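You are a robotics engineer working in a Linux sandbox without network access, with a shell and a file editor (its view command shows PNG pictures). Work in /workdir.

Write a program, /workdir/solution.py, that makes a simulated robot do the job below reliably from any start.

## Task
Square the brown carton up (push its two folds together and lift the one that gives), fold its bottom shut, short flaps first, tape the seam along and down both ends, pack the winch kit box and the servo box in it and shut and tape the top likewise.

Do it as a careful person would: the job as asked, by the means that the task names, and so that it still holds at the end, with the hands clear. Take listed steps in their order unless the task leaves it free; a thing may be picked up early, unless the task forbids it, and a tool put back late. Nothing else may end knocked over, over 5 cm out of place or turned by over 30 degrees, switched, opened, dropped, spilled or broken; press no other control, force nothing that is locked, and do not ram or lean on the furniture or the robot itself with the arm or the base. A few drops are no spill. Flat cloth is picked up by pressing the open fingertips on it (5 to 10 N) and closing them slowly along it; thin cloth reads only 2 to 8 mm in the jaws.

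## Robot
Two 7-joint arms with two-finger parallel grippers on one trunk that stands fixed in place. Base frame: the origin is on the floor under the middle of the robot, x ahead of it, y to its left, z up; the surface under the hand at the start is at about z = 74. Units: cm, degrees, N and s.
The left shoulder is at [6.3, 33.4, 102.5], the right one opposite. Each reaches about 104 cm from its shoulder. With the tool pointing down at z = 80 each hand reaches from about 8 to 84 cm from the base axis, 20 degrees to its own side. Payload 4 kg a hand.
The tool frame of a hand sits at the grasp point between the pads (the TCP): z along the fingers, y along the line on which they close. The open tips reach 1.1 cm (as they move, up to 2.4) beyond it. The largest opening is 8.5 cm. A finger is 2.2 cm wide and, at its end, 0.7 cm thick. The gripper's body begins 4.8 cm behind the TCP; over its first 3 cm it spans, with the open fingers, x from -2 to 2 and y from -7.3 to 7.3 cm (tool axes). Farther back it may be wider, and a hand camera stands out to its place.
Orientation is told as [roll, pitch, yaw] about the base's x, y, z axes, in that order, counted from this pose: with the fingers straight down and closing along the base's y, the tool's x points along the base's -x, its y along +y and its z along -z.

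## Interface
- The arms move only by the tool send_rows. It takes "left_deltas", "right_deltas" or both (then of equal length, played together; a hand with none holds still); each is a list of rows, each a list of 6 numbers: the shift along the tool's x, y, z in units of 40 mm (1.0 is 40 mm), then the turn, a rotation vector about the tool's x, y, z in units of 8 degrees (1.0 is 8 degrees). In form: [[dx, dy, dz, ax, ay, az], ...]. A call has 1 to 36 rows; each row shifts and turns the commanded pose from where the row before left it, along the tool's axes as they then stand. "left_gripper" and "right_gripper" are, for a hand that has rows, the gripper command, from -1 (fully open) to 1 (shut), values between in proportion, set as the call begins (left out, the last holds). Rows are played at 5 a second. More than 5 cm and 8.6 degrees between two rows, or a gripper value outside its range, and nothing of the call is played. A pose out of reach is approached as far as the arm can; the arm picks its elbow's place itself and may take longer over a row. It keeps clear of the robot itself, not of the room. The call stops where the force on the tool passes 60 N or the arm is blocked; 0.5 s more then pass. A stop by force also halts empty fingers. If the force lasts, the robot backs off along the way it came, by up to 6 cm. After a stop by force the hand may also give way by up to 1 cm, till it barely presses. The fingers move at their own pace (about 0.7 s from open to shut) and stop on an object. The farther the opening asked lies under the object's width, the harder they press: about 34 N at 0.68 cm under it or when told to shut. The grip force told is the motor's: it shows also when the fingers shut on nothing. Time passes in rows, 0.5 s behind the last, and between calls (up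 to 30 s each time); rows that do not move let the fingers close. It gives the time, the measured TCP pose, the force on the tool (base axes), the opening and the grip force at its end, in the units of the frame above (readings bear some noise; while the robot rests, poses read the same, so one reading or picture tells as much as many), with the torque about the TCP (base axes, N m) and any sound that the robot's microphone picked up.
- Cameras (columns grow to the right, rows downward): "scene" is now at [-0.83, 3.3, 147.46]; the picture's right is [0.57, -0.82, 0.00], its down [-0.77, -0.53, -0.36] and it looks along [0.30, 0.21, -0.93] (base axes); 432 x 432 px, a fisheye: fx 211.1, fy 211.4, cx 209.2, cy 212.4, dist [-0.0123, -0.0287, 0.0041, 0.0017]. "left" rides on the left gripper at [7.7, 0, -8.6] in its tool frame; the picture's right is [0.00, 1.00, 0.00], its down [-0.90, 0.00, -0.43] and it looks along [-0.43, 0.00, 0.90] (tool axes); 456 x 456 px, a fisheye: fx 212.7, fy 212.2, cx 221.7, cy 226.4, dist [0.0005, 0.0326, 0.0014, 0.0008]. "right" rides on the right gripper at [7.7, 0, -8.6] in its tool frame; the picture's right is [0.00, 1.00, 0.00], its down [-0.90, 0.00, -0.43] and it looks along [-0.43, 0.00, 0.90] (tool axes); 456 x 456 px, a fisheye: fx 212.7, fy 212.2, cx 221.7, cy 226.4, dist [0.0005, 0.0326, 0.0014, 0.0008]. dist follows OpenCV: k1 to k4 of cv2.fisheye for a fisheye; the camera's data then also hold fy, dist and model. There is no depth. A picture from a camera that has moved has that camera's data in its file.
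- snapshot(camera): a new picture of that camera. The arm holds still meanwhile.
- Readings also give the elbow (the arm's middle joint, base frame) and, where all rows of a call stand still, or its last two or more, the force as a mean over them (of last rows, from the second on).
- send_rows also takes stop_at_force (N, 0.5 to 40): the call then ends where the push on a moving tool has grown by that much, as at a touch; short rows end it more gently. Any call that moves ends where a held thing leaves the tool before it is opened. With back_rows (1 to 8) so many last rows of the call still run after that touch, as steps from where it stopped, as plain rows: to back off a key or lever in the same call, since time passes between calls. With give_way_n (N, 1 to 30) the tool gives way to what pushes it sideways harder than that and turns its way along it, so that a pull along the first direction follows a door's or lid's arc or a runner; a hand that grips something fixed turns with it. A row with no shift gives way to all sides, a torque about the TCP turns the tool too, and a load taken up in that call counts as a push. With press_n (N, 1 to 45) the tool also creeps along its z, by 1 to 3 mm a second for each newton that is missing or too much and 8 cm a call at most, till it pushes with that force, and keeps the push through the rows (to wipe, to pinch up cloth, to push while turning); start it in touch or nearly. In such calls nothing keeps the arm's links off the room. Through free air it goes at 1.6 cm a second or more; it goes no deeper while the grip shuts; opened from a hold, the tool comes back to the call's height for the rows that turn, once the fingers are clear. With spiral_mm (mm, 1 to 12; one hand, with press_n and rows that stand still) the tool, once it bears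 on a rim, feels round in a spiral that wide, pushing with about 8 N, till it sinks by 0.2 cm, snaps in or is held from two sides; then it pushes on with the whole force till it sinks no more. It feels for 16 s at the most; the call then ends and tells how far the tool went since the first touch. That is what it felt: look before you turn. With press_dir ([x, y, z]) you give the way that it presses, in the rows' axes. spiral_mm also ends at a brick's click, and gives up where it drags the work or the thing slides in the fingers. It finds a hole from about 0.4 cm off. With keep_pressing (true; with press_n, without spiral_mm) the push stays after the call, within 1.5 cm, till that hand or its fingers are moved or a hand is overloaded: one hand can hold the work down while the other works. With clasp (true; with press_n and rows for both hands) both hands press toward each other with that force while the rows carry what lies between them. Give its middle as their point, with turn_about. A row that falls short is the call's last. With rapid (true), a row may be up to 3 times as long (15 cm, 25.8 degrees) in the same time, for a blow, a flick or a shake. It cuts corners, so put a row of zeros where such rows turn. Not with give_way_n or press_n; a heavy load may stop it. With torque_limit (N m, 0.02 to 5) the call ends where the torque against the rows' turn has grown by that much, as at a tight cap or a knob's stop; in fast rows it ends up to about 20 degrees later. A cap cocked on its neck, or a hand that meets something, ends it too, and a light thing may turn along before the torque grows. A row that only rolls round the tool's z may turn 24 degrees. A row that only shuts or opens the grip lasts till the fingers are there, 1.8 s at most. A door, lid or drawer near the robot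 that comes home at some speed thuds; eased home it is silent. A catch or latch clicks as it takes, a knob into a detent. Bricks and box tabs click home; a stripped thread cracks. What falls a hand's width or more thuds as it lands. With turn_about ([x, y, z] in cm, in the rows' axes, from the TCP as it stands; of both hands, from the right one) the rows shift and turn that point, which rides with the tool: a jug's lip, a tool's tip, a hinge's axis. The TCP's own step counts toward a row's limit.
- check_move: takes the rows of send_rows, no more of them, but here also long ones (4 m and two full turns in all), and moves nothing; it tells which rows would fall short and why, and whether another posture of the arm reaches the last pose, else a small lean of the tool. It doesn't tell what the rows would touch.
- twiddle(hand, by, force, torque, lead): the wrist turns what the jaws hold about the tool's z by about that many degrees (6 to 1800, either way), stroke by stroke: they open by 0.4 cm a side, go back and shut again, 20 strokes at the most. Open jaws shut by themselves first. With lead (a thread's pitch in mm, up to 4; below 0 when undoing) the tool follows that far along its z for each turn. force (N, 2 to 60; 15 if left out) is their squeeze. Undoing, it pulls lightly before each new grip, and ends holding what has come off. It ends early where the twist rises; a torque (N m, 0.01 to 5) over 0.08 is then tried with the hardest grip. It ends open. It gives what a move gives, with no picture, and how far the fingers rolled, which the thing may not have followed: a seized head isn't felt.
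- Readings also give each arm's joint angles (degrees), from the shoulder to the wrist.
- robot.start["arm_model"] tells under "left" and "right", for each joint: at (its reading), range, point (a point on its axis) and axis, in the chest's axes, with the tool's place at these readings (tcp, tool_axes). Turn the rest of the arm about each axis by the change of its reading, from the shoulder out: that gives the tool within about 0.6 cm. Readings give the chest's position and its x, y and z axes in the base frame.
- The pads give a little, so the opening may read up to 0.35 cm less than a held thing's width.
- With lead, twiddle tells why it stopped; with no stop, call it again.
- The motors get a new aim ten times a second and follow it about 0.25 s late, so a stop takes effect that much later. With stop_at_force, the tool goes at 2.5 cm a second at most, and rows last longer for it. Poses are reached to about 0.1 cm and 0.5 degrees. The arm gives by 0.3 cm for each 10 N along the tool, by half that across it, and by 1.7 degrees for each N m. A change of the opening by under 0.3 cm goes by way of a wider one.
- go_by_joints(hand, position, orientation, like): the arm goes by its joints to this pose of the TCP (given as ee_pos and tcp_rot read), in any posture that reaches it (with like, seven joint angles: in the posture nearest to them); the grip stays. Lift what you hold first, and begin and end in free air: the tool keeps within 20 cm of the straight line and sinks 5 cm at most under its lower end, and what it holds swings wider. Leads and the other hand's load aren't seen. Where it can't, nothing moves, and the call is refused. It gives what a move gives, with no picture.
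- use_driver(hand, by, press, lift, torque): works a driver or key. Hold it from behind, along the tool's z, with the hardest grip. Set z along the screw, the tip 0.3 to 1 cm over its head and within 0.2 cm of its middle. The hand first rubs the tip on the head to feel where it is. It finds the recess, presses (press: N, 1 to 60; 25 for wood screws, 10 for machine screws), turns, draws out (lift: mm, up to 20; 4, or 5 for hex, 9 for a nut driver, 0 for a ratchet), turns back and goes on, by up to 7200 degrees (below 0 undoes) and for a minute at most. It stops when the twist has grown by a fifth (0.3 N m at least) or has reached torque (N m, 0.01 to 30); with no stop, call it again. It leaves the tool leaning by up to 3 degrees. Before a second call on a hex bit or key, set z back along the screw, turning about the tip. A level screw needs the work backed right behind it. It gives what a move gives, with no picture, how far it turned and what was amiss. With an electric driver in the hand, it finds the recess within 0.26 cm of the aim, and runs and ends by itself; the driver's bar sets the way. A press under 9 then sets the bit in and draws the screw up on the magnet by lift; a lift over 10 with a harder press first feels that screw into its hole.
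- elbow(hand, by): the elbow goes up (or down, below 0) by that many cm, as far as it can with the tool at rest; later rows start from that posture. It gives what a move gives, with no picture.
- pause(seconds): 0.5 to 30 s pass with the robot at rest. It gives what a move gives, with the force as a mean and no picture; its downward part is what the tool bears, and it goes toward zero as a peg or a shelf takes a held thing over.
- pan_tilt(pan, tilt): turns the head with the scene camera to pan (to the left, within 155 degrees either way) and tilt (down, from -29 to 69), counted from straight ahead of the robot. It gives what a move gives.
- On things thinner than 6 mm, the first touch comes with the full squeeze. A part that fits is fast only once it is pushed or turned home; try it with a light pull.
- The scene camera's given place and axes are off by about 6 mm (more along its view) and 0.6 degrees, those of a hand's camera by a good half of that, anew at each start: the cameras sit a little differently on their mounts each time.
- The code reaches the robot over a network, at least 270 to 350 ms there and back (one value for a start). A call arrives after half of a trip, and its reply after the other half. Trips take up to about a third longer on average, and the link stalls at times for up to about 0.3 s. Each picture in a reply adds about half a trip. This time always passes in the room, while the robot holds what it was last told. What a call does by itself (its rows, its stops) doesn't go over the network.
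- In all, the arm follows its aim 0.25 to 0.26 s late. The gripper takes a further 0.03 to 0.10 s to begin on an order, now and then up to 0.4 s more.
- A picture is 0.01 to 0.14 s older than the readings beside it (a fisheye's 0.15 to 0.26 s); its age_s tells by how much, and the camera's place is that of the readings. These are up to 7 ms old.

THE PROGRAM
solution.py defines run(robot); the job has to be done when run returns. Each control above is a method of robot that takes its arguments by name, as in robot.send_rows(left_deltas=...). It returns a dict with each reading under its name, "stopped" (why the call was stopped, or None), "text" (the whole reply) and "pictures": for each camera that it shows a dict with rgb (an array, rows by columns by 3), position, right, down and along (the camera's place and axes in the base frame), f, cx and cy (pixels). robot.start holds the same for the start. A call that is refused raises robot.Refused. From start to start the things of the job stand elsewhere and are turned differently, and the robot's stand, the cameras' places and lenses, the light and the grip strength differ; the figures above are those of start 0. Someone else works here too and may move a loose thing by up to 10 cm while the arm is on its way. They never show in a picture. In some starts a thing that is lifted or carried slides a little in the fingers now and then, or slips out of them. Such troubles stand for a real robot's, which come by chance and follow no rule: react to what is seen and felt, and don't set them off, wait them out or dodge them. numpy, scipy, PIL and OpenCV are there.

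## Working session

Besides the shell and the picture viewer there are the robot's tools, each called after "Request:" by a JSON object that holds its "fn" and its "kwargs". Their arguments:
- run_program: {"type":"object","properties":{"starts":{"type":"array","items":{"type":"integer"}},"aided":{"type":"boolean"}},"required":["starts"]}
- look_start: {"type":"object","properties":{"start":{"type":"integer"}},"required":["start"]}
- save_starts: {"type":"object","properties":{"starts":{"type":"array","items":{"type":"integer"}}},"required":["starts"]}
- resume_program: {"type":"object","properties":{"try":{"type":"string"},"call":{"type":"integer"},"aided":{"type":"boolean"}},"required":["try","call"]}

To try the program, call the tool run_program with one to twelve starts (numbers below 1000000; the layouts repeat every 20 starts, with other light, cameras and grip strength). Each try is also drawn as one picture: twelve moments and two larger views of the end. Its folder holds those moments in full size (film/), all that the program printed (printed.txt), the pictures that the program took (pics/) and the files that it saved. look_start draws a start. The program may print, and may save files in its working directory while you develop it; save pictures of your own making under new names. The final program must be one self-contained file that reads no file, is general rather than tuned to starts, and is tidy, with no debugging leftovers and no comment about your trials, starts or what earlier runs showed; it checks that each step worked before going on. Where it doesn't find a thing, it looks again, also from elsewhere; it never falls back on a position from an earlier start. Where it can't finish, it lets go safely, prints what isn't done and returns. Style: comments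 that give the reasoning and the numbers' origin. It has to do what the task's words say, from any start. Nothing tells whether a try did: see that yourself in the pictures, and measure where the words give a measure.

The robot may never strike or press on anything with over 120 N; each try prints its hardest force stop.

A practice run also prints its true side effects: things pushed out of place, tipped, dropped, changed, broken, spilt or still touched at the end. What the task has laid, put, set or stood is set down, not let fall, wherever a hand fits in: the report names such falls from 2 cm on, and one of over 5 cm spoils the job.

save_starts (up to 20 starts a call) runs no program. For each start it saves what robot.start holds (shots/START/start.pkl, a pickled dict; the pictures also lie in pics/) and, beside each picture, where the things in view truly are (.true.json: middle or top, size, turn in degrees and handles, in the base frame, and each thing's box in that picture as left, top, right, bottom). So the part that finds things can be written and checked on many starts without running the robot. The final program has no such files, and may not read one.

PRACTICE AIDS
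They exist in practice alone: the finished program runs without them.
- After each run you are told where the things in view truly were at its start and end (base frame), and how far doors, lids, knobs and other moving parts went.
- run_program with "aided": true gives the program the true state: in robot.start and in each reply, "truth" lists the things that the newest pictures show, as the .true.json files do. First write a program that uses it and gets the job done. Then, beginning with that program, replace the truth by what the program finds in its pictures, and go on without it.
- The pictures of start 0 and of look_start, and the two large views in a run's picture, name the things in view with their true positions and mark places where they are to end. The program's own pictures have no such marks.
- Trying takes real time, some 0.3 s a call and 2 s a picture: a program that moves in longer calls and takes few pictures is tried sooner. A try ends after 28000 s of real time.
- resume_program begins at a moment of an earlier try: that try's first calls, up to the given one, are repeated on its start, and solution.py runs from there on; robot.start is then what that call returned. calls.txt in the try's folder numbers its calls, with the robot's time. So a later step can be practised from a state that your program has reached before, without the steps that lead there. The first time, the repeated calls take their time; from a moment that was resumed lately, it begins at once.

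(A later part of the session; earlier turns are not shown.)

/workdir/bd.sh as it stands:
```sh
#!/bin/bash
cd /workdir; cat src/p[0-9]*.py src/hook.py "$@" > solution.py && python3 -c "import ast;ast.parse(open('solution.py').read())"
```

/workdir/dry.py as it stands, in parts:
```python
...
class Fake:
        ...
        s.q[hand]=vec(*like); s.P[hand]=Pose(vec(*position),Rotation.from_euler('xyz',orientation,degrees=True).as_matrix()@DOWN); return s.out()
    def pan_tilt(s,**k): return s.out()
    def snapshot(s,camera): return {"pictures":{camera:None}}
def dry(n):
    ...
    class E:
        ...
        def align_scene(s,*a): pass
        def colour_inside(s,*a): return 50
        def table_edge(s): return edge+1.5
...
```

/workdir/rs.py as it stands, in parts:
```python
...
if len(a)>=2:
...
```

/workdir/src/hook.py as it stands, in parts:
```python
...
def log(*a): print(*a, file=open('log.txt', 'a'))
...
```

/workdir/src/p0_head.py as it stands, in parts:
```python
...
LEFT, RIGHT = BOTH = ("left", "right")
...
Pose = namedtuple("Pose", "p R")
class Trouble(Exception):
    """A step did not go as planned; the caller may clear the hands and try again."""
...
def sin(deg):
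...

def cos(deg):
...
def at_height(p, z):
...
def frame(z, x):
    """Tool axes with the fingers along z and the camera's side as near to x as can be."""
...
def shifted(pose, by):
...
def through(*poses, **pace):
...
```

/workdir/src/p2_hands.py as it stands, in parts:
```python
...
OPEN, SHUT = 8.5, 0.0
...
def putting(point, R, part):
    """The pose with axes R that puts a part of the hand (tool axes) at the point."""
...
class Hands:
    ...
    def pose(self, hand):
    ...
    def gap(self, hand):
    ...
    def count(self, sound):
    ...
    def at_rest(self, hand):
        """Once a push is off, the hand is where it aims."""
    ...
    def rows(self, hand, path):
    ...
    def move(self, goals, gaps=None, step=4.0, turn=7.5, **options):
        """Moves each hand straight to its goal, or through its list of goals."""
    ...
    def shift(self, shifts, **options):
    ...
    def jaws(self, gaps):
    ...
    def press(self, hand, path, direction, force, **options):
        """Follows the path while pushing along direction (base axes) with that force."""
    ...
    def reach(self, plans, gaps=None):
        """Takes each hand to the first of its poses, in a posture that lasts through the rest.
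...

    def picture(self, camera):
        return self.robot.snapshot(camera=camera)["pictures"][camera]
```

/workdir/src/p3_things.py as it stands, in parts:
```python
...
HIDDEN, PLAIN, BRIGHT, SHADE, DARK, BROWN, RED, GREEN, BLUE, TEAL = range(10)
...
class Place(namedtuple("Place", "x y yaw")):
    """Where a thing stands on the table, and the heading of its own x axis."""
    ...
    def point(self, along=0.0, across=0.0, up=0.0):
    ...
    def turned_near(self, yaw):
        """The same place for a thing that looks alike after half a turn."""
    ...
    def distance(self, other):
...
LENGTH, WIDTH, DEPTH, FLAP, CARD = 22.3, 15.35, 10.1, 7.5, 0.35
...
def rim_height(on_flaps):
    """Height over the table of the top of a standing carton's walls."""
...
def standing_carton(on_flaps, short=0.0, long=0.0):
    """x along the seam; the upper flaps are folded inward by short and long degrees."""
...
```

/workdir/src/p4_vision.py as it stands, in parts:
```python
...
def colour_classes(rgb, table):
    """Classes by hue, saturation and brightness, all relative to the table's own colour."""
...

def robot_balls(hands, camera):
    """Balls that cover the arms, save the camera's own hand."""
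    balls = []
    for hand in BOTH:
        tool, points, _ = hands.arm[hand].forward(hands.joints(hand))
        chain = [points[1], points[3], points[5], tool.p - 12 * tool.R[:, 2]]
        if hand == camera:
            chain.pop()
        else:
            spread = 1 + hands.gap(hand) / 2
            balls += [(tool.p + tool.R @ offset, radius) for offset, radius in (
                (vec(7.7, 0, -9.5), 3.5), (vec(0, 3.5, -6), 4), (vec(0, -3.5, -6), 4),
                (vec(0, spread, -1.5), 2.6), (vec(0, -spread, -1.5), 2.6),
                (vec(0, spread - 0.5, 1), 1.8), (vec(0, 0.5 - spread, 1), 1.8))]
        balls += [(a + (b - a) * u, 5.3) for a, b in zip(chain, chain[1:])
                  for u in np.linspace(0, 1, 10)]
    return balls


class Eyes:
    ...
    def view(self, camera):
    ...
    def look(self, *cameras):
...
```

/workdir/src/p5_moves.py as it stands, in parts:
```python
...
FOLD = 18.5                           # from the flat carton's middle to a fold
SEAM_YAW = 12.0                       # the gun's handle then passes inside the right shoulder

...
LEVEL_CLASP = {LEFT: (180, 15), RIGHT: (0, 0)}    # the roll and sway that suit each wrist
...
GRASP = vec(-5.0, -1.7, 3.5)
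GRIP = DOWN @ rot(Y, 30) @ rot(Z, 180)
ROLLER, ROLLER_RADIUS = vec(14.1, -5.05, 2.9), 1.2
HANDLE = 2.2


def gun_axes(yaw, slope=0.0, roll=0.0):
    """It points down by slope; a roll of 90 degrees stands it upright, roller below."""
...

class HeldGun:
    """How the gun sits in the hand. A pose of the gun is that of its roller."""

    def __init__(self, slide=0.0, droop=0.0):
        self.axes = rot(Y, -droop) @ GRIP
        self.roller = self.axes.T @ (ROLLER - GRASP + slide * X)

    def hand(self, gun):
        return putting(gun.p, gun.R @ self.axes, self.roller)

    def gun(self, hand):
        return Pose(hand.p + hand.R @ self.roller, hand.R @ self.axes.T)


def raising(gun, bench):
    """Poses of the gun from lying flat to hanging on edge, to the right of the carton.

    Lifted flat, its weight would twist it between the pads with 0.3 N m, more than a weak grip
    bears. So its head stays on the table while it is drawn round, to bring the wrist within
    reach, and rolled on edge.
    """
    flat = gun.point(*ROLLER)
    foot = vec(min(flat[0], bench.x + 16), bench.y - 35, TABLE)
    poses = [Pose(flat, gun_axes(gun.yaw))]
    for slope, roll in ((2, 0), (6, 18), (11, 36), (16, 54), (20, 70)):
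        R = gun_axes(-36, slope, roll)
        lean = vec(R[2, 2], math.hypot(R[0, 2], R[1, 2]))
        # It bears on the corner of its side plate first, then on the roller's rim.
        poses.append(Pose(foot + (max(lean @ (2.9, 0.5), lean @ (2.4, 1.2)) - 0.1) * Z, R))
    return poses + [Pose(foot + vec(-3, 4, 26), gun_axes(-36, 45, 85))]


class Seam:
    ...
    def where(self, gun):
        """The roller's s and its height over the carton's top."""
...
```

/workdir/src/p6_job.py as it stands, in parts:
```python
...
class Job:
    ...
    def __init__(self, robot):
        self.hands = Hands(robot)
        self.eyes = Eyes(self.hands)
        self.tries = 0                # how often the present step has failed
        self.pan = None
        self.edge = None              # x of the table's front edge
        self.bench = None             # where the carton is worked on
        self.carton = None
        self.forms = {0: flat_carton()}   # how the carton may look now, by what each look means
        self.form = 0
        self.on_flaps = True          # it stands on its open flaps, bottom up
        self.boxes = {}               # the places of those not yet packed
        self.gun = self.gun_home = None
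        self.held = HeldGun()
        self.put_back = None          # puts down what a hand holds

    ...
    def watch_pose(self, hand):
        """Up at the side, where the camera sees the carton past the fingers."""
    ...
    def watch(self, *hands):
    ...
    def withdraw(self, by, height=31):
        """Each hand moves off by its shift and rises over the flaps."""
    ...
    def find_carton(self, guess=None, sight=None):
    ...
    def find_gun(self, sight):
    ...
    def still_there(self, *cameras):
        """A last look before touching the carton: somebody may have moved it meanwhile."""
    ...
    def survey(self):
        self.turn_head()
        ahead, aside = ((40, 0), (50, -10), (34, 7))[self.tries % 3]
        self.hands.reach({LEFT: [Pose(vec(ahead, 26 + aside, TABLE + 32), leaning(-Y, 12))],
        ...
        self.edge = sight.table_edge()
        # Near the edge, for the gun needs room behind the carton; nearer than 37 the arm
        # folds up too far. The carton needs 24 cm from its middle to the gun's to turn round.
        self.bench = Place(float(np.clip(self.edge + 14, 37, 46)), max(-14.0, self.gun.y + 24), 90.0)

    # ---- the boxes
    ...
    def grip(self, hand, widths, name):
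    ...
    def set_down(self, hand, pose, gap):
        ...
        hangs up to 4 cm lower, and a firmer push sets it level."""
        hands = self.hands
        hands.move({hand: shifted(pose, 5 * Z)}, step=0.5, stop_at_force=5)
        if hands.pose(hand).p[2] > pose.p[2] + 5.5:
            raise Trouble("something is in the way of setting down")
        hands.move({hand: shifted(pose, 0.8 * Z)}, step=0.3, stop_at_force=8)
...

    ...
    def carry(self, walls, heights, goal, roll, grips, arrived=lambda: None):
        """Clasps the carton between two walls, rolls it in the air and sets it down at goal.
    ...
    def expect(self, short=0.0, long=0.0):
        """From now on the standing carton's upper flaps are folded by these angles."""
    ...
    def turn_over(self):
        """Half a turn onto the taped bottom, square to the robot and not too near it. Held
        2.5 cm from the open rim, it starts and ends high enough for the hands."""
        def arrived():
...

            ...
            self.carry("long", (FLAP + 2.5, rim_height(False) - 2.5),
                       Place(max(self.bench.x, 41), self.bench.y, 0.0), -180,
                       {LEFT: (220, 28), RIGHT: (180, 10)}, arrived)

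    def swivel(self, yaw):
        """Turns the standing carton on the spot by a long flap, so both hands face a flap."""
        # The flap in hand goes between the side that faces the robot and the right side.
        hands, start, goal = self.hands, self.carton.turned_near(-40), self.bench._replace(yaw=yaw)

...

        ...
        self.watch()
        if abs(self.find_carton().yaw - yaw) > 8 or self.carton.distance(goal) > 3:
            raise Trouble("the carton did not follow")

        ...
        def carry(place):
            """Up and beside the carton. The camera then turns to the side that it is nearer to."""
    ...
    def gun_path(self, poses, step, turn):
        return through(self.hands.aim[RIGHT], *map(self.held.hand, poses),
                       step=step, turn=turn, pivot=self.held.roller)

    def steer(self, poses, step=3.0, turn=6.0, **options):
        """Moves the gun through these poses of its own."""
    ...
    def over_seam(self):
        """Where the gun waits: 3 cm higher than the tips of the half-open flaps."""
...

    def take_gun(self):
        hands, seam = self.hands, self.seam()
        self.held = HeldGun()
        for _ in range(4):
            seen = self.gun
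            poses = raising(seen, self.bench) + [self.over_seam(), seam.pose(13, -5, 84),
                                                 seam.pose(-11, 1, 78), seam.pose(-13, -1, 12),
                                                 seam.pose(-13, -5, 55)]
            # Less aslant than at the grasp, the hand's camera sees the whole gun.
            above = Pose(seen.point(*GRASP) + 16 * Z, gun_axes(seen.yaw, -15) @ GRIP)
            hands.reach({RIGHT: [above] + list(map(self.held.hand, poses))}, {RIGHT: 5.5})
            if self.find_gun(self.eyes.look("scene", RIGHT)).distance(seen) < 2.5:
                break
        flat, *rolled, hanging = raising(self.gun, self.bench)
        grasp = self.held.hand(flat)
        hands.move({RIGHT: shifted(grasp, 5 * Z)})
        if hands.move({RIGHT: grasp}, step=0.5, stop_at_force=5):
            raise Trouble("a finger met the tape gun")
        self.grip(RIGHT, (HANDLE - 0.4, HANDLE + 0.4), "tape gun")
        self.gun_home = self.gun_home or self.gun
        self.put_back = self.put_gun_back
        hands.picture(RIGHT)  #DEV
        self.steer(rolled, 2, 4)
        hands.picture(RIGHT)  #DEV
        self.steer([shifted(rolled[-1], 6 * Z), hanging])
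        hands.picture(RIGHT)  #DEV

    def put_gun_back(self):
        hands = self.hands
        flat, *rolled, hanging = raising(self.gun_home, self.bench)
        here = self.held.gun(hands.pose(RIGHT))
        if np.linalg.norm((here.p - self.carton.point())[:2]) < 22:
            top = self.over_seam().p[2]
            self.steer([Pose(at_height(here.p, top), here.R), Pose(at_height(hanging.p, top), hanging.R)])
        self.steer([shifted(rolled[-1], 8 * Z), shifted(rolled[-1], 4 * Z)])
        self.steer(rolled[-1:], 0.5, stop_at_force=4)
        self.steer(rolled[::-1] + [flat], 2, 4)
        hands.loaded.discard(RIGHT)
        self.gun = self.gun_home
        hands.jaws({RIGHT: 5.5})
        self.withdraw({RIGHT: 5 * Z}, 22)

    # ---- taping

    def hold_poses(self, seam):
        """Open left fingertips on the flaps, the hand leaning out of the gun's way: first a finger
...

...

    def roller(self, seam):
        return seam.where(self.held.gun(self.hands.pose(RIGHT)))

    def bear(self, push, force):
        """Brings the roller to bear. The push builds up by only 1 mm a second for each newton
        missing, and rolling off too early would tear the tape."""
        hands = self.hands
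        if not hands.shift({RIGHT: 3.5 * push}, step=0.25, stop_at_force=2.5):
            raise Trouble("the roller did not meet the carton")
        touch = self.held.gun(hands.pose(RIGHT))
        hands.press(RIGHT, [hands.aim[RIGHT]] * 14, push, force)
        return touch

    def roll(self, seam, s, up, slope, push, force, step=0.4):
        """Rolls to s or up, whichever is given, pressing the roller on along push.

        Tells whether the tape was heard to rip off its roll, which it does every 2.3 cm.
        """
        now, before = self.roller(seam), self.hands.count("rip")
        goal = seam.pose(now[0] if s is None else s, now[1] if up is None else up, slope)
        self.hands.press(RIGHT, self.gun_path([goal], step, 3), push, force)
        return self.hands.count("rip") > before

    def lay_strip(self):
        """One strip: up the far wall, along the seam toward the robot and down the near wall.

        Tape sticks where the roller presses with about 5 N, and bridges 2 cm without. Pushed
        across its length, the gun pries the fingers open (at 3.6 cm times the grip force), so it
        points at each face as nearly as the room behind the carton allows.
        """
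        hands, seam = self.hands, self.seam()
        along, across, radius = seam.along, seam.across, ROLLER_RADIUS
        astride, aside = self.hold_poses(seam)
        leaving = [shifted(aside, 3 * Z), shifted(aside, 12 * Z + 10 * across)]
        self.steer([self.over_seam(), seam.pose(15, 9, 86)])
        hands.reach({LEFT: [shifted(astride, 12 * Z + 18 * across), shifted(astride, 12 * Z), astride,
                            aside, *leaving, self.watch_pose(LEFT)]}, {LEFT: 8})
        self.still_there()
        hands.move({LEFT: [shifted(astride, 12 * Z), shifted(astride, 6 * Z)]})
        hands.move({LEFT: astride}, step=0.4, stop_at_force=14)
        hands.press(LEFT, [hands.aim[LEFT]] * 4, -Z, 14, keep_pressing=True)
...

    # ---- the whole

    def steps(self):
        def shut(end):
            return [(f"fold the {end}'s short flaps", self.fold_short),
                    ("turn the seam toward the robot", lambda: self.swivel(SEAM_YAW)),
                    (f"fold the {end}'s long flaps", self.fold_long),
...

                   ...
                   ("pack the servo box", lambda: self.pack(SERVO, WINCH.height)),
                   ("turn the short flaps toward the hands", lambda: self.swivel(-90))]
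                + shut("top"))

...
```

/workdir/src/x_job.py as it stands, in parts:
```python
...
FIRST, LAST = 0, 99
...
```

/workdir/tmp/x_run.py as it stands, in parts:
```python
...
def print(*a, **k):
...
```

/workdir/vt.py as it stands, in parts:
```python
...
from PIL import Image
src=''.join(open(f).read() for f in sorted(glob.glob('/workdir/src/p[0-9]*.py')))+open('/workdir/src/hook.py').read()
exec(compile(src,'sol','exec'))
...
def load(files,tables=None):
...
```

View /workdir/tmp/m.png

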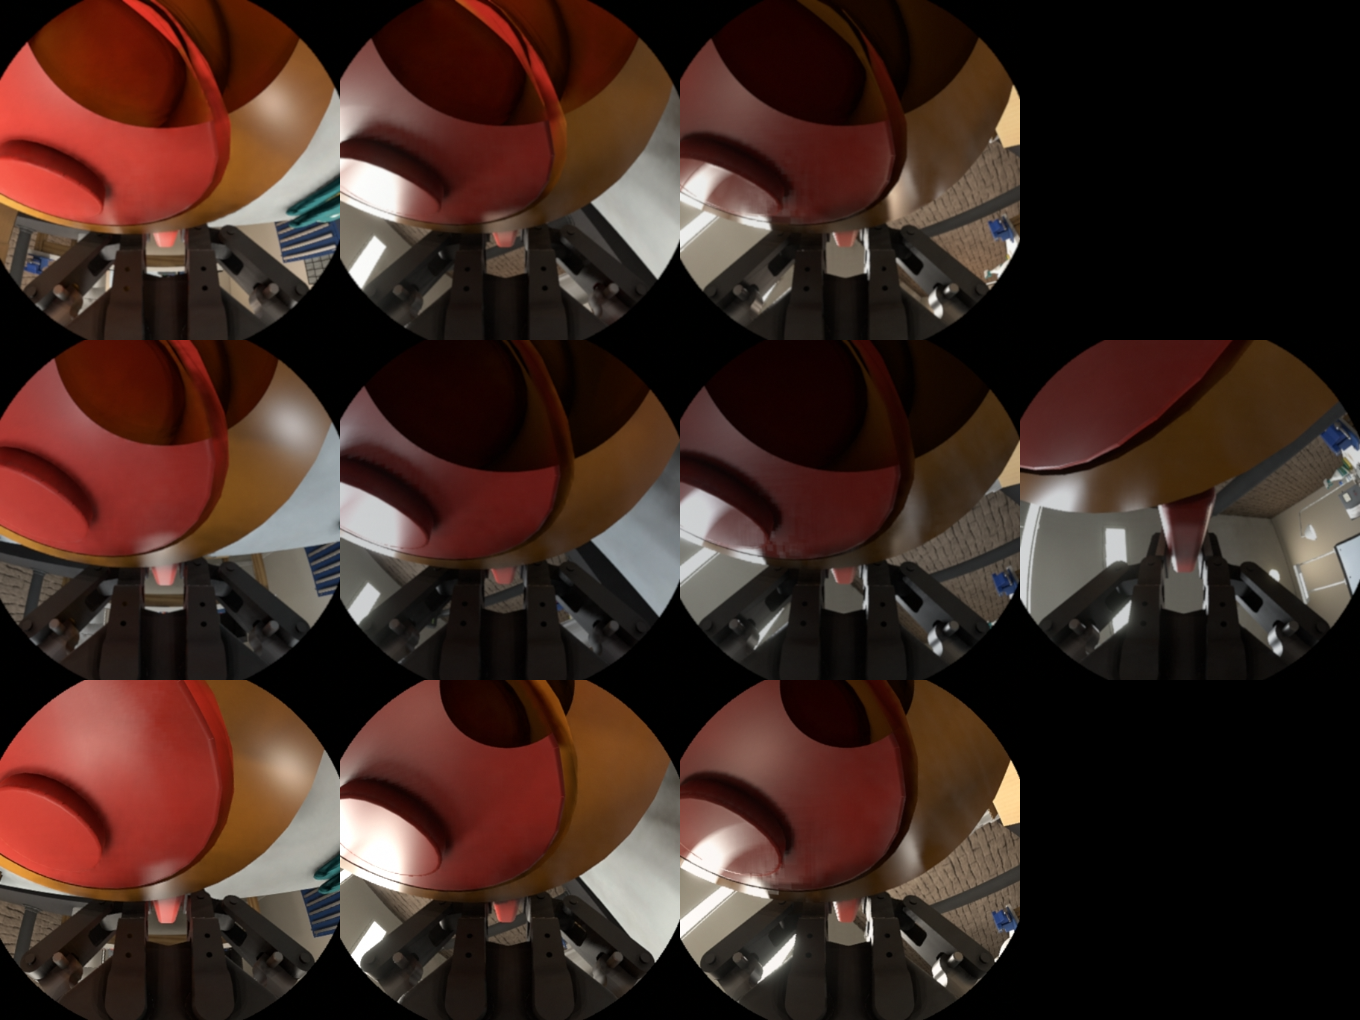

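```bash
cd /workdir && cp -r src old/src_059 && python3 - <<'E'
import re
def sub(f,a,b):
    s=open(f).read(); assert s.count(a)==1,(f,a,s.count(a)); open(f,'w').write(s.replace(a,b))
P5,P6,P2,P4='src/p5_moves.py','src/p6_job.py','src/p2_hands.py','src/p4_vision.py'
sub(P5,'SEAM_YAW = 12.0                       # the gun\'s handle then passes inside the right shoulder','SEAM_YAW = 6.0                        # the hand with the gun then passes inside its own shoulder')
sub(P6,'''        # Near the edge, for the gun needs room behind the carton; nearer than 37 the arm
        # folds up too far. The carton needs 24 cm from its middle to the gun's to turn round.
        self.bench = Place(float(np.clip(self.edge + 14, 37, 46)), max(-14.0, self.gun.y + 24), 90.0)
''','''        # Near the edge, for the gun needs room behind the carton; much nearer than 40 the arm
        # folds up too far. The carton needs 24 cm from its middle to the gun's to turn round.
        self.bench = Place(float(np.clip(self.edge + 20, 40, 45)), max(-14.0, self.gun.y + 24), 90.0)
''')
sub(P6,'''    def swivel(self, yaw):''','''    def seam_place(self):
        """At the top the hand works 7 cm lower, which takes more room behind and less before."""
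        nearer = 0 if self.on_flaps else np.clip(self.bench.x - self.edge - 17.5, 0, 2.5)
        return self.bench._replace(x=self.bench.x - nearer, yaw=SEAM_YAW)

    def swivel(self, goal):''')
sub(P6,'''hands, start, goal = self.hands, self.carton.turned_near(-40), self.bench._replace(yaw=yaw)''','''hands, start = self.hands, self.carton.turned_near(-40)''')
sub(P6,'''self.find_carton().yaw - yaw) > 8''','''self.find_carton().yaw - goal.yaw) > 8''')
sub(P6,'self.swivel(SEAM_YAW)','self.swivel(self.seam_place())')
sub(P6,'lambda: self.swivel(-90))]','\n                    lambda: self.swivel(self.bench._replace(yaw=-90)))]')
sub(P6,'toward the hands", \n','toward the hands",\n')
sub(P6,'Place(max(self.bench.x, 41), self.bench.y, 0.0)','self.bench._replace(x=max(self.bench.x, 41), yaw=0)')
sub(P2,'''    def picture(self, camera):''','''    def reaches(self, hand, path):
        return "(row" not in self.robot.check_move(**{hand + "_deltas": self.rows(hand, path)})["text"]

    def picture(self, camera):''')
s=open(P6).read()
a=s.index('    def take_gun(self):'); b=s.index('    # ---- taping')
s=s[:a]+'''    def take_gun(self):
        hands, seam = self.hands, self.seam()
        for _ in range(4):
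            seen = self.gun
            poses = raising(seen, self.bench) + [self.over_seam(), seam.pose(13, -5, 84),
                                                 seam.pose(-11, 1, 78), seam.pose(-12, -3, 44),
                                                 seam.pose(-13, -5, 55)]
            # Less aslant than at the grasp, the hand's camera sees the whole gun.
            above = Pose(seen.point(*GRASP) + 16 * Z, gun_axes(seen.yaw, -15) @ GRIP)
            hands.reach({RIGHT: [above] + list(map(holding, poses))}, {RIGHT: 5.5})
            if self.find_gun(self.eyes.look("scene", RIGHT)).distance(seen) < 2.5:
                break
        flat, *rolled, hanging = raising(self.gun, self.bench)
        hands.move({RIGHT: shifted(holding(flat), 5 * Z)})
        if hands.move({RIGHT: holding(flat)}, step=0.5, stop_at_force=5):
            raise Trouble("a finger met the tape gun")
        self.grip(RIGHT, (HANDLE - 0.4, HANDLE + 0.4), "tape gun")
        self.gun_home = self.gun_home or self.gun
        self.put_back = self.put_gun_back
        seated = self.eyes.view(RIGHT)
        self.steer(rolled, 2, 4)
        self.steer([shifted(rolled[-1], 6 * Z), hanging])
        return seated

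    def lift_gun(self):
        """Off the carton and up; tape that is not cut tears on the way."""
        seam, gun = self.seam(), held_gun(self.hands.pose(RIGHT))
        s, up = seam.where(gun)
        if abs((gun.p - seam.middle) @ seam.across) > 5 or up > 8:
            return
        self.hands.at_rest(RIGHT)
        slope = max(math.degrees(math.asin(-gun.R[2, 0])), 44)
        if up < 0 and abs(s) > LENGTH / 2 - 2:
            s += math.copysign(2.5, s)
            self.steer([seam.pose(s, up, slope), seam.pose(s, 2, slope)], 1.5, 4)
        self.steer([seam.pose(np.clip(s, -12, 15), 9, 80)], 1.5, 4)

    def put_gun_back(self):
        hands = self.hands
        flat, *rolled, hanging = raising(self.gun_home, self.bench)
        here = held_gun(hands.pose(RIGHT))
        if np.linalg.norm((here.p - self.carton.point())[:2]) < 22:
            top = self.over_seam().p[2]
            self.steer([Pose(at_height(pose.p, top), pose.R) for pose in (here, hanging)])
        self.steer([shifted(rolled[-1], 8 * Z), shifted(rolled[-1], 4 * Z)])
        self.steer(rolled[-1:], 0.5, stop_at_force=4)
        self.steer(rolled[::-1] + [flat], 2, 4)
        hands.loaded.discard(RIGHT)
        self.gun = self.gun_home
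        hands.jaws({RIGHT: 5.5})
        self.withdraw({RIGHT: 5 * Z}, 22)

'''+s[b:]
a=s.index('    def roller(self, seam):'); b=s.index('    # ---- the whole')
s=s[:a]+'''    def roller(self, seam):
        return seam.where(held_gun(self.hands.pose(RIGHT)))

    def bear(self, seam, push, force, give):
        """Brings the roller to bear on a face that gives by so much; tells where it touched.

        The push builds up by only 1 mm a second for each newton missing, and rolling off too
        early would tear the tape.
        """
        hands = self.hands
        if not hands.shift({RIGHT: 3.5 * push}, step=0.25, stop_at_force=2.5):
            raise Trouble("the roller did not meet the carton")
        touch = self.roller(seam)
        hands.press(RIGHT, [shifted(hands.aim[RIGHT], give * push)] * 14, push, force)
        return touch

    def roll(self, seam, s, up, slope, push, force, step=0.4):
        """Rolls to s or up, whichever is given, pressing the roller on along push.

        Tells whether the tape was heard to rip off its roll, which it does every 2.3 cm.
        """
        hands, now, before = self.hands, self.roller(seam), self.hands.count("rip")
        goal = seam.pose(now[0] if s is None else s, now[1] if up is None else up, slope)
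        hands.press(RIGHT, self.gun_path([goal], step, 3), push, force)
        if (held_gun(hands.pose(RIGHT)).p - goal.p) @ push > 2.5 or hands.gap(RIGHT) > HANDLE + 0.8:
            raise Trouble("the roller has left its way")
        return hands.count("rip") > before

    def lay_strip(self, seated):
        """One strip: up the far wall, along the seam toward the robot and down the near wall.

        Tape sticks where the roller presses with about 5 N, and bridges 2 cm without. Pushed
        across its length, the gun pries the fingers open (at 5 cm times the grip force), so it
        points at each face as nearly as the room round the carton allows.
        """
        hands, seam = self.hands, self.seam()
        along, across, radius = seam.along, seam.across, ROLLER_RADIUS
        astride, aside = self.hold_poses(seam)
        leaving = [shifted(aside, 3 * Z), shifted(aside, 12 * Z + 10 * across)]
        self.steer([self.over_seam(), seam.pose(15, 9, 86)])
        hands.reach({LEFT: [shifted(astride, 12 * Z + 18 * across), shifted(astride, 12 * Z), astride,
                            aside, *leaving, self.watch_pose(LEFT)]}, {LEFT: 8})
        self.still_there("scene", LEFT)
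        hands.move({LEFT: [shifted(astride, 12 * Z), shifted(astride, 6 * Z)]})
        hands.move({LEFT: astride}, step=0.4, stop_at_force=14)
        hands.press(LEFT, [hands.aim[LEFT]] * 4, -Z, 14, keep_pressing=True)
        if swapped_share(seated, self.eyes.view(RIGHT)) > 0.25:
            raise Trouble("the tape gun has slid in the fingers")

        self.steer([seam.pose(14.5, -1, 86), seam.pose(13.6, -5.2, 86)], 2)
        hands.heard.clear()
        far = self.bear(seam, -along, 7, 0.6)[0] - radius
        if abs(far - LENGTH / 2) > 1.5:
            raise Trouble("the far wall is not where it was seen")
        near = far - LENGTH - CARD + 0.1
        stuck = [self.roll(seam, None, -0.5, 86, -along, 7)]
        hands.shift({RIGHT: 2.8 * Z}, step=0.5)
        hands.at_rest(RIGHT)
        # It lands well inside the edge, or the push would squeeze it back off.
        self.steer([seam.pose(far - 1.3, 2.3, 82)], 0.5)
        self.bear(seam, -Z, 8, 0)
        self.roll(seam, far - 6.8, None, 82, -Z, 8, 0.6)

        # These 7 cm of tape hold the flaps, so the left hand can leave the seam.
        hands.jaws({LEFT: OPEN})
        hands.shift({LEFT: 5 * Z}, step=1.5)
        hands.move({LEFT: [shifted(hands.aim[LEFT], 12 * across + 3 * Z),
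                           shifted(aside, 5 * Z + 5 * across), shifted(aside, Z)]}, {LEFT: 7}, step=3)
        hands.press(LEFT, [hands.aim[LEFT]] * 7, -Z, 14, keep_pressing=True)
        hands.press(RIGHT, [hands.aim[RIGHT]] * 6, -Z, 8)
        stuck.append(self.roll(seam, near + 0.5, None, 78, -Z, 8, 0.6))

        # In a hop round the edge, past the lip that the long flaps' ends make there.
        top = self.roller(seam)[1] - radius
        hands.shift({RIGHT: 0.9 * Z}, step=0.5)
        hands.at_rest(RIGHT)
        for slope in (24, 29, 34, 39, 44):
            hop = [seam.pose(near - 1, top + 1.6, 50), seam.pose(near - 1.9, top + 0.3, slope),
                   seam.pose(near - 1.9, top - 1.4, slope)]
            if hands.reaches(RIGHT, self.gun_path(hop + [shifted(hop[-1], -4 * Z)], 2, 6)):
                break
        self.steer(hop, 1.5, 5)
        self.bear(seam, along, 7, 0.3)
        stuck.append(self.roll(seam, None, top - 5.4, slope, along, 7))
        torn = hands.count("snap")

        # At a slope of about 50 degrees the blade meets the wall and cuts.
        for slope in (44, *range(49, 66, 4)):
            self.roll(seam, None, None, slope, along, 5, 1.0)
            if hands.count("snap") > torn:
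                break
        cut = hands.count("snap") > torn
        self.lift_gun()
        self.eyes.view(RIGHT)  #DEV
        hands.move({LEFT: leaving}, step=1.5)
        self.watch(LEFT)
        return all(stuck) and cut and not torn

    def tape(self):
        goal = self.seam_place()
        self.forms = {a: standing_carton(self.on_flaps, 95, a) for a in (45, 90)}
        if self.carton.distance(goal) > 3 or abs(self.carton.yaw - goal.yaw) > 8:
            height = rim_height(self.on_flaps) - 2.5
            self.carry("long", (height, height), goal, 0, LEVEL_CLASP)
        if not self.tries:
            self.gun_home = None
        seated = self.take_gun()
        self.find_carton(sight=self.eyes.look("scene", LEFT))
        whole = self.lay_strip(seated)
        self.put_gun_back()
        self.watch()
        self.find_carton()
        if not whole or self.form != 90:
            raise Trouble("the strip of tape is not whole")
        self.expect(95, 90)

'''+s[b:]
s=s.replace('''        return through(self.hands.aim[RIGHT], *map(self.held.hand, poses),
                       step=step, turn=turn, pivot=self.held.roller)''','''        return through(self.hands.aim[RIGHT], *map(holding, poses),
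                       step=step, turn=turn, pivot=HELD_ROLLER)''')
s=s.replace("        self.held = HeldGun()\n","")
s=s.replace('''        hands = self.hands
        for hand in sorted(set(BOTH) - hands.loaded):''','''        hands = self.hands
        if RIGHT in hands.loaded:
            self.lift_gun()
        for hand in sorted(set(BOTH) - hands.loaded):''')
open(P6,'w').write(s)
s=open(P5).read()
a=s.index('class HeldGun:'); b=s.index('def raising(')
s=s[:a]+'''def holding(gun):
    """The hand's pose for a pose of the gun, which is that of its roller."""
    return putting(gun.p, gun.R @ GRIP, HELD_ROLLER)


def held_gun(hand):
    return Pose(hand.p + hand.R @ HELD_ROLLER, hand.R @ GRIP.T)


'''+s[b:]
s=s.replace("HANDLE = 2.2\n","HELD_ROLLER = GRIP.T @ (ROLLER - GRASP)\nHANDLE = 2.2\n")
open(P5,'w').write(s)
sub(P4,'def robot_balls(hands, camera):','''def swapped_share(before, now):
    """How much of the gun's red hub and brown tape has changed places between two pictures.

    Both fill the middle of the holding hand's view from close by, so even a small slide shows.
    """
    first, second = (colour_classes(view.rgb[170:300], view.table) for view in (before, now))
    gun = np.isin(first, (RED, BROWN)) & np.isin(second, (RED, BROWN))
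    return np.count_nonzero(gun & (first != second)) / max(np.count_nonzero(gun), 1)


def robot_balls(hands, camera):''')
h=open('src/hook.py').read().split('\n')
h=[l for l in h if 'HeldGun' not in l]; 
if h[-1]=='' : h.pop()
h=h[:-2]
open('src/hook.py','w').write('\n'.join(h)+'\n')
E
tail -5 src/hook.py | cut -c1-150; cat vt.py | head -30
```

```text
    for n in ('brown carton', 'red tape gun', 'winch kit box', 'servo box'):
        if n in T: t = T[n]; s += f"| {n[:3]} {t['centre']} y{t['yaw']:.0f} t{t['tilt']} "
    return s
ARM0={'arm_model': {'left': {'at': [0.3, 34.49, -42.75, 70.79, 22.79, 83.01, 139.45], 'range': [[-175.0, 175.0], [-126.0, 126.0], [-175.0, 175.0], [2.
import sys as _sys, types as _types
"""offline vision test helpers"""
import sys,pickle,glob,time,types
import numpy as np,cv2
from PIL import Image
src=''.join(open(f).read() for f in sorted(glob.glob('/workdir/src/p[0-9]*.py')))+open('/workdir/src/hook.py').read()
exec(compile(src,'sol','exec'))
class FakeHands(Hands):
    def __init__(s,reading): s.reading=reading; s.arm={h:Arm(ARM0,h) for h in BOTH}
def load(files,tables=None):
    vs=[];T={}
    for f in files:
        d=pickle.load(open(f,'rb')); v=View(d['cam'],d['pic'],robot_balls(FakeHands(d['reading']),d['cam'])); v.table=tables[d['cam']] if tables else v.table_colour(); vs.append(v); T.update(d['truth'])
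    return vs,T
PAL=np.array([[255,0,255],[128,128,128],[255,255,255],[80,80,80],[30,30,30],[200,140,60],[255,0,0],[0,200,0],[0,0,255],[0,180,180]],np.uint8)
def cls(v): return PAL[colour_classes(v.rgb,v.table)*v.clear]
def draw(v,shape,place,im=None):
    im=v.rgb.copy() if im is None else im; P=standing_at(place)
    for _,faces in shape.parts:
        for f in faces:
            pts=np.vstack([np.linspace(a,b,8) for a,b in zip(f,np.roll(f,-1,0))])@P.R.T+P.p
            cv2.polylines(im,[np.rint(v.project(pts)*16).astype(np.int32)],True,(255,0,255),1,cv2.LINE_AA,4)
    return im
def sheet(ims,cols,out='/workdir/tmp/a.png',s=440):
    ims=[cv2.resize(i,(s,s),interpolation=cv2.INTER_AREA) for i in ims]
    while len(ims)%cols: ims.append(ims[0]*0)
    Image.fromarray(np.vstack([np.hstack(ims[i:i+cols]) for i in range(0,len(ims),cols)])).save(out)
def flat_truth(T):
    t=T['brown carton inside']; yaw=t['yaw']; ef=heading(yaw+90); el=np.cross(Z,ef); c=vec(*t['top'])+ef*4.5-el*7.5
    return Place(c[0],c[1],yaw)
def tp(t): return Place(*t['centre'][:2],t['yaw'])
```

```bash
cd /workdir && cat >> src/hook.py <<'E'
_m = _sys.modules['sol'] = _types.ModuleType('sol')
for _c in (Pose, Place, Shape, Box): _c.__module__ = 'sol'; setattr(_m, _c.__name__, _c)
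_sw = swapped_share
def swapped_share(a, b):
    x = _sw(a, b); log(f'  SWAP {x:.2f}'); return x
E
python3 - <<'E'
exec(open('/workdir/vt.py').read())
for st,ids in (('34',(114,116,118,126)),('26',(158,160,162,170,202)),('4',(127,129,131,139)),('15',(152,154,156,164))):
    S=pickle.load(open(f'runs/059_start{st}/state06.pkl','rb')); tb=S['eyes'][1]
    vs=[load(glob.glob(f'runs/059_start{st}/v{i:03d}_*right.pkl'),tb)[0] for i in ids]
    print(st,[v and round(_sw(vs[0][0],v[0]),2) for v in vs])
E
sed -i 's/    def pan_tilt(s,\*\*k): return s.out()/    def pan_tilt(s,**k): return s.out()\n    def check_move(s,right_deltas):\n        P,q=s.P[RIGHT],s.q[RIGHT]\n        for row in map(np.array,right_deltas):\n            P=Pose(P.p+P.R@row[:3]*4,P.R@Rotation.from_rotvec(row[3:]*8,degrees=True).as_matrix()); q=s.arm[RIGHT].solve(P,q,30)[0]\n            if q[3]>144: s.ev.append("steeper"); return {"text":"(row"}\n        return {"text":""}/; s/        def colour_inside(s,\*a): return 50/        def colour_inside(s,*a): return 50\n        def view(s,*a): return None/; s/globals()\[.Eyes.\]=E;/globals()["Eyes"]=E; globals()["swapped_share"]=lambda a,b:0;/' dry.py; time python3 dry.py 4 5 14 10 0 15
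```

```text
4 40,-14 t=790 0:l232,r231 1:l80,l59{'l':(3,[55,42,24,109,-38,34,-96])} 2:r196 6:r69,l112,steeper,steeper,steeper{'r':(1,[-70,92,-63,144,-13,53,-1]),'l':(1,[-89,-34,-134,94,-28,43,2])} 7:l128,r171 9:l61,l99 10:{'l':(2,[46,53,-16,70,14,59,-154])} 11:r53 12:l51,l58 15:r96,l103{'r':(2,[-61,89,-34,143,-8,53,33]),'l':(3,[80,33,19,103,-4,27,-24])}
5 44,-11 t=778 0:l226,r206 1:l82,l52 2:r181 6:r67,l74{'r':(5,[-59,86,-58,140,-16,52,21])} 7:r177 8:l59 9:{'l':(2,[45,55,-9,71,10,54,-146])} 10:{'l':(3,[46,52,-8,70,8,58,-145])} 12:l54,l59 15:r95,l90{'r':(6,[-51,88,-36,139,-16,51,45]),'l':(4,[75,33,21,105,-11,26,-11])}
14 44,-14 t=753 0:l250,r224 1:l52{'l':(7,[-14,55,-40,116,-39,12,-62])} 2:r194,l28 3:l54,l56 6:l76,r70{'r':(5,[-64,97,-59,129,-1,60,9])} 7:r25 9:l105 15:r76,l90,r76{'l':(3,[72,35,16,99,-3,28,-19])}
10 40,-14 t=734 0:r202 1:l44{'l':(3,[55,42,24,109,-38,34,-96])} 2:r185 6:l112,steeper,steeper,steeper{'r':(1,[-67,86,-57,144,-18,56,10]),'l':(1,[-89,-34,-134,94,-28,43,2])} 7:l128,r176 9:l82,l103 10:{'l':(2,[45,53,-19,69,18,60,-156])} 15:r95,l101{'r':(2,[-61,89,-35,143,-8,53,32]),'l':(3,[80,33,19,103,-4,27,-24])}
0 45,-12 t=747 0:r202 1:l91,l59 2:r180 6:r48,l75{'r':(6,[-58,81,-55,139,-18,56,27])} 7:r176 8:l58 9:l108 10:l108 12:l52,l59 15:r71,l81{'l':(4,[69,35,16,100,-7,28,-12])}
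15 44,-14 t=826 0:l221 1:l58,l66,l32{'l':(-5,[49,65,-9,48,9,67,-155])} 2:r155,l28 3:l54,l56 6:l76,r86{'r':(7,[-66,87,-61,138,-10,58,14])} 7:r175 9:l80,l66{'l':(3,[40,60,-27,64,27,61,-157])} 10:{'l':(0,[48,55,-8,64,7,62,-146])} 12:l54,l60 15:r128,l80,r95{'l':(3,[72,35,16,99,-3,28,-19])}Traceback (most recent call last):
  File "<stdin>", line 3, in <module>
AttributeError: Can't get attribute 'HeldGun' on <module 'sol'>

real	1m30.778s
user	2m24.054s
sys	0m0.309s
```

```bash
cd /workdir && python3 - <<'E'
def sub(f,a,b):
    s=open(f).read(); assert s.count(a)==1,(f,a,s.count(a)); open(f,'w').write(s.replace(a,b))
P6='src/p6_job.py'
sub(P6,'np.clip(self.edge + 20, 40, 45)','np.clip(self.edge + 20, 41, 45)')
sub(P6,'much nearer than 40 the arm','nearer than 41 the arm')
sub(P6,'np.clip(self.bench.x - self.edge - 17.5, 0, 2.5)','np.clip(self.bench.x - self.edge - 17.5, 0, 3)')
sub(P6,'self.bench._replace(x=max(self.bench.x, 41), yaw=0)','self.bench._replace(yaw=0)')
sub(P6,'square to the robot and not too near it. Held\n        2.5 cm from the open rim, it starts and ends high enough for the hands.','square to the robot. Held 2.5 cm from the open\n        rim, it starts and ends high enough for the hands.')
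E
python3 - <<'E'
exec(open('/workdir/vt.py').read())
class HeldGun: pass
_m.HeldGun=HeldGun
for st,ids in (('34',(114,116,118,126)),('26',(158,160,162,170,202)),('4',(127,129,131,139)),('15',(152,154,156,164))):
    S=pickle.load(open(f'runs/059_start{st}/state06.pkl','rb')); tb=S['eyes'][1]
    vs=[load(glob.glob(f'runs/059_start{st}/v{i:03d}_*right.pkl'),tb)[0] for i in ids]
    print(st,[v and round(_sw(vs[0][0],v[0]),2) for v in vs])
E
ls runs/059_start15/*s06_right*
```

```text
34 [np.float64(0.0), np.float64(0.05), np.float64(0.02), np.float64(0.04)]
26 [np.float64(0.0), np.float64(0.03), np.float64(0.04), np.float64(0.05), np.float64(0.48)]
4 [np.float64(0.0), np.float64(0.03), np.float64(0.03), np.float64(0.03)]
runs/059_start15/v147_s06_right.pkl
runs/059_start15/v151_s06_right.pkl
runs/059_start15/v154_s06_right.pkl
runs/059_start15/v156_s06_right.pkl
runs/059_start15/v164_s06_right.pkl
runs/059_start15/v194_s06_right.pklTraceback (most recent call last):
  File "<stdin>", line 7, in <module>
IndexError: list index out of range
```

```bash
cd /workdir && cat >> src/x_job.py <<'E'
    if LAST >= 15:
        r.tag = 'end'; H = job.hands; c = job.carton
        for sgn in (1, -1):
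            try:
                w = c.along * sgn
                H.reach({LEFT: [Pose(c.point(sgn * 13, 2, 24), frame(-Z * cos(15) - w * sin(15), w + 0.6 * c.across))]}, {LEFT: OPEN})
                H.picture(LEFT)
            except Trouble as e: log('inspect', e)
        job.watch()
E
./rs.py
```

```text
(no output)
```

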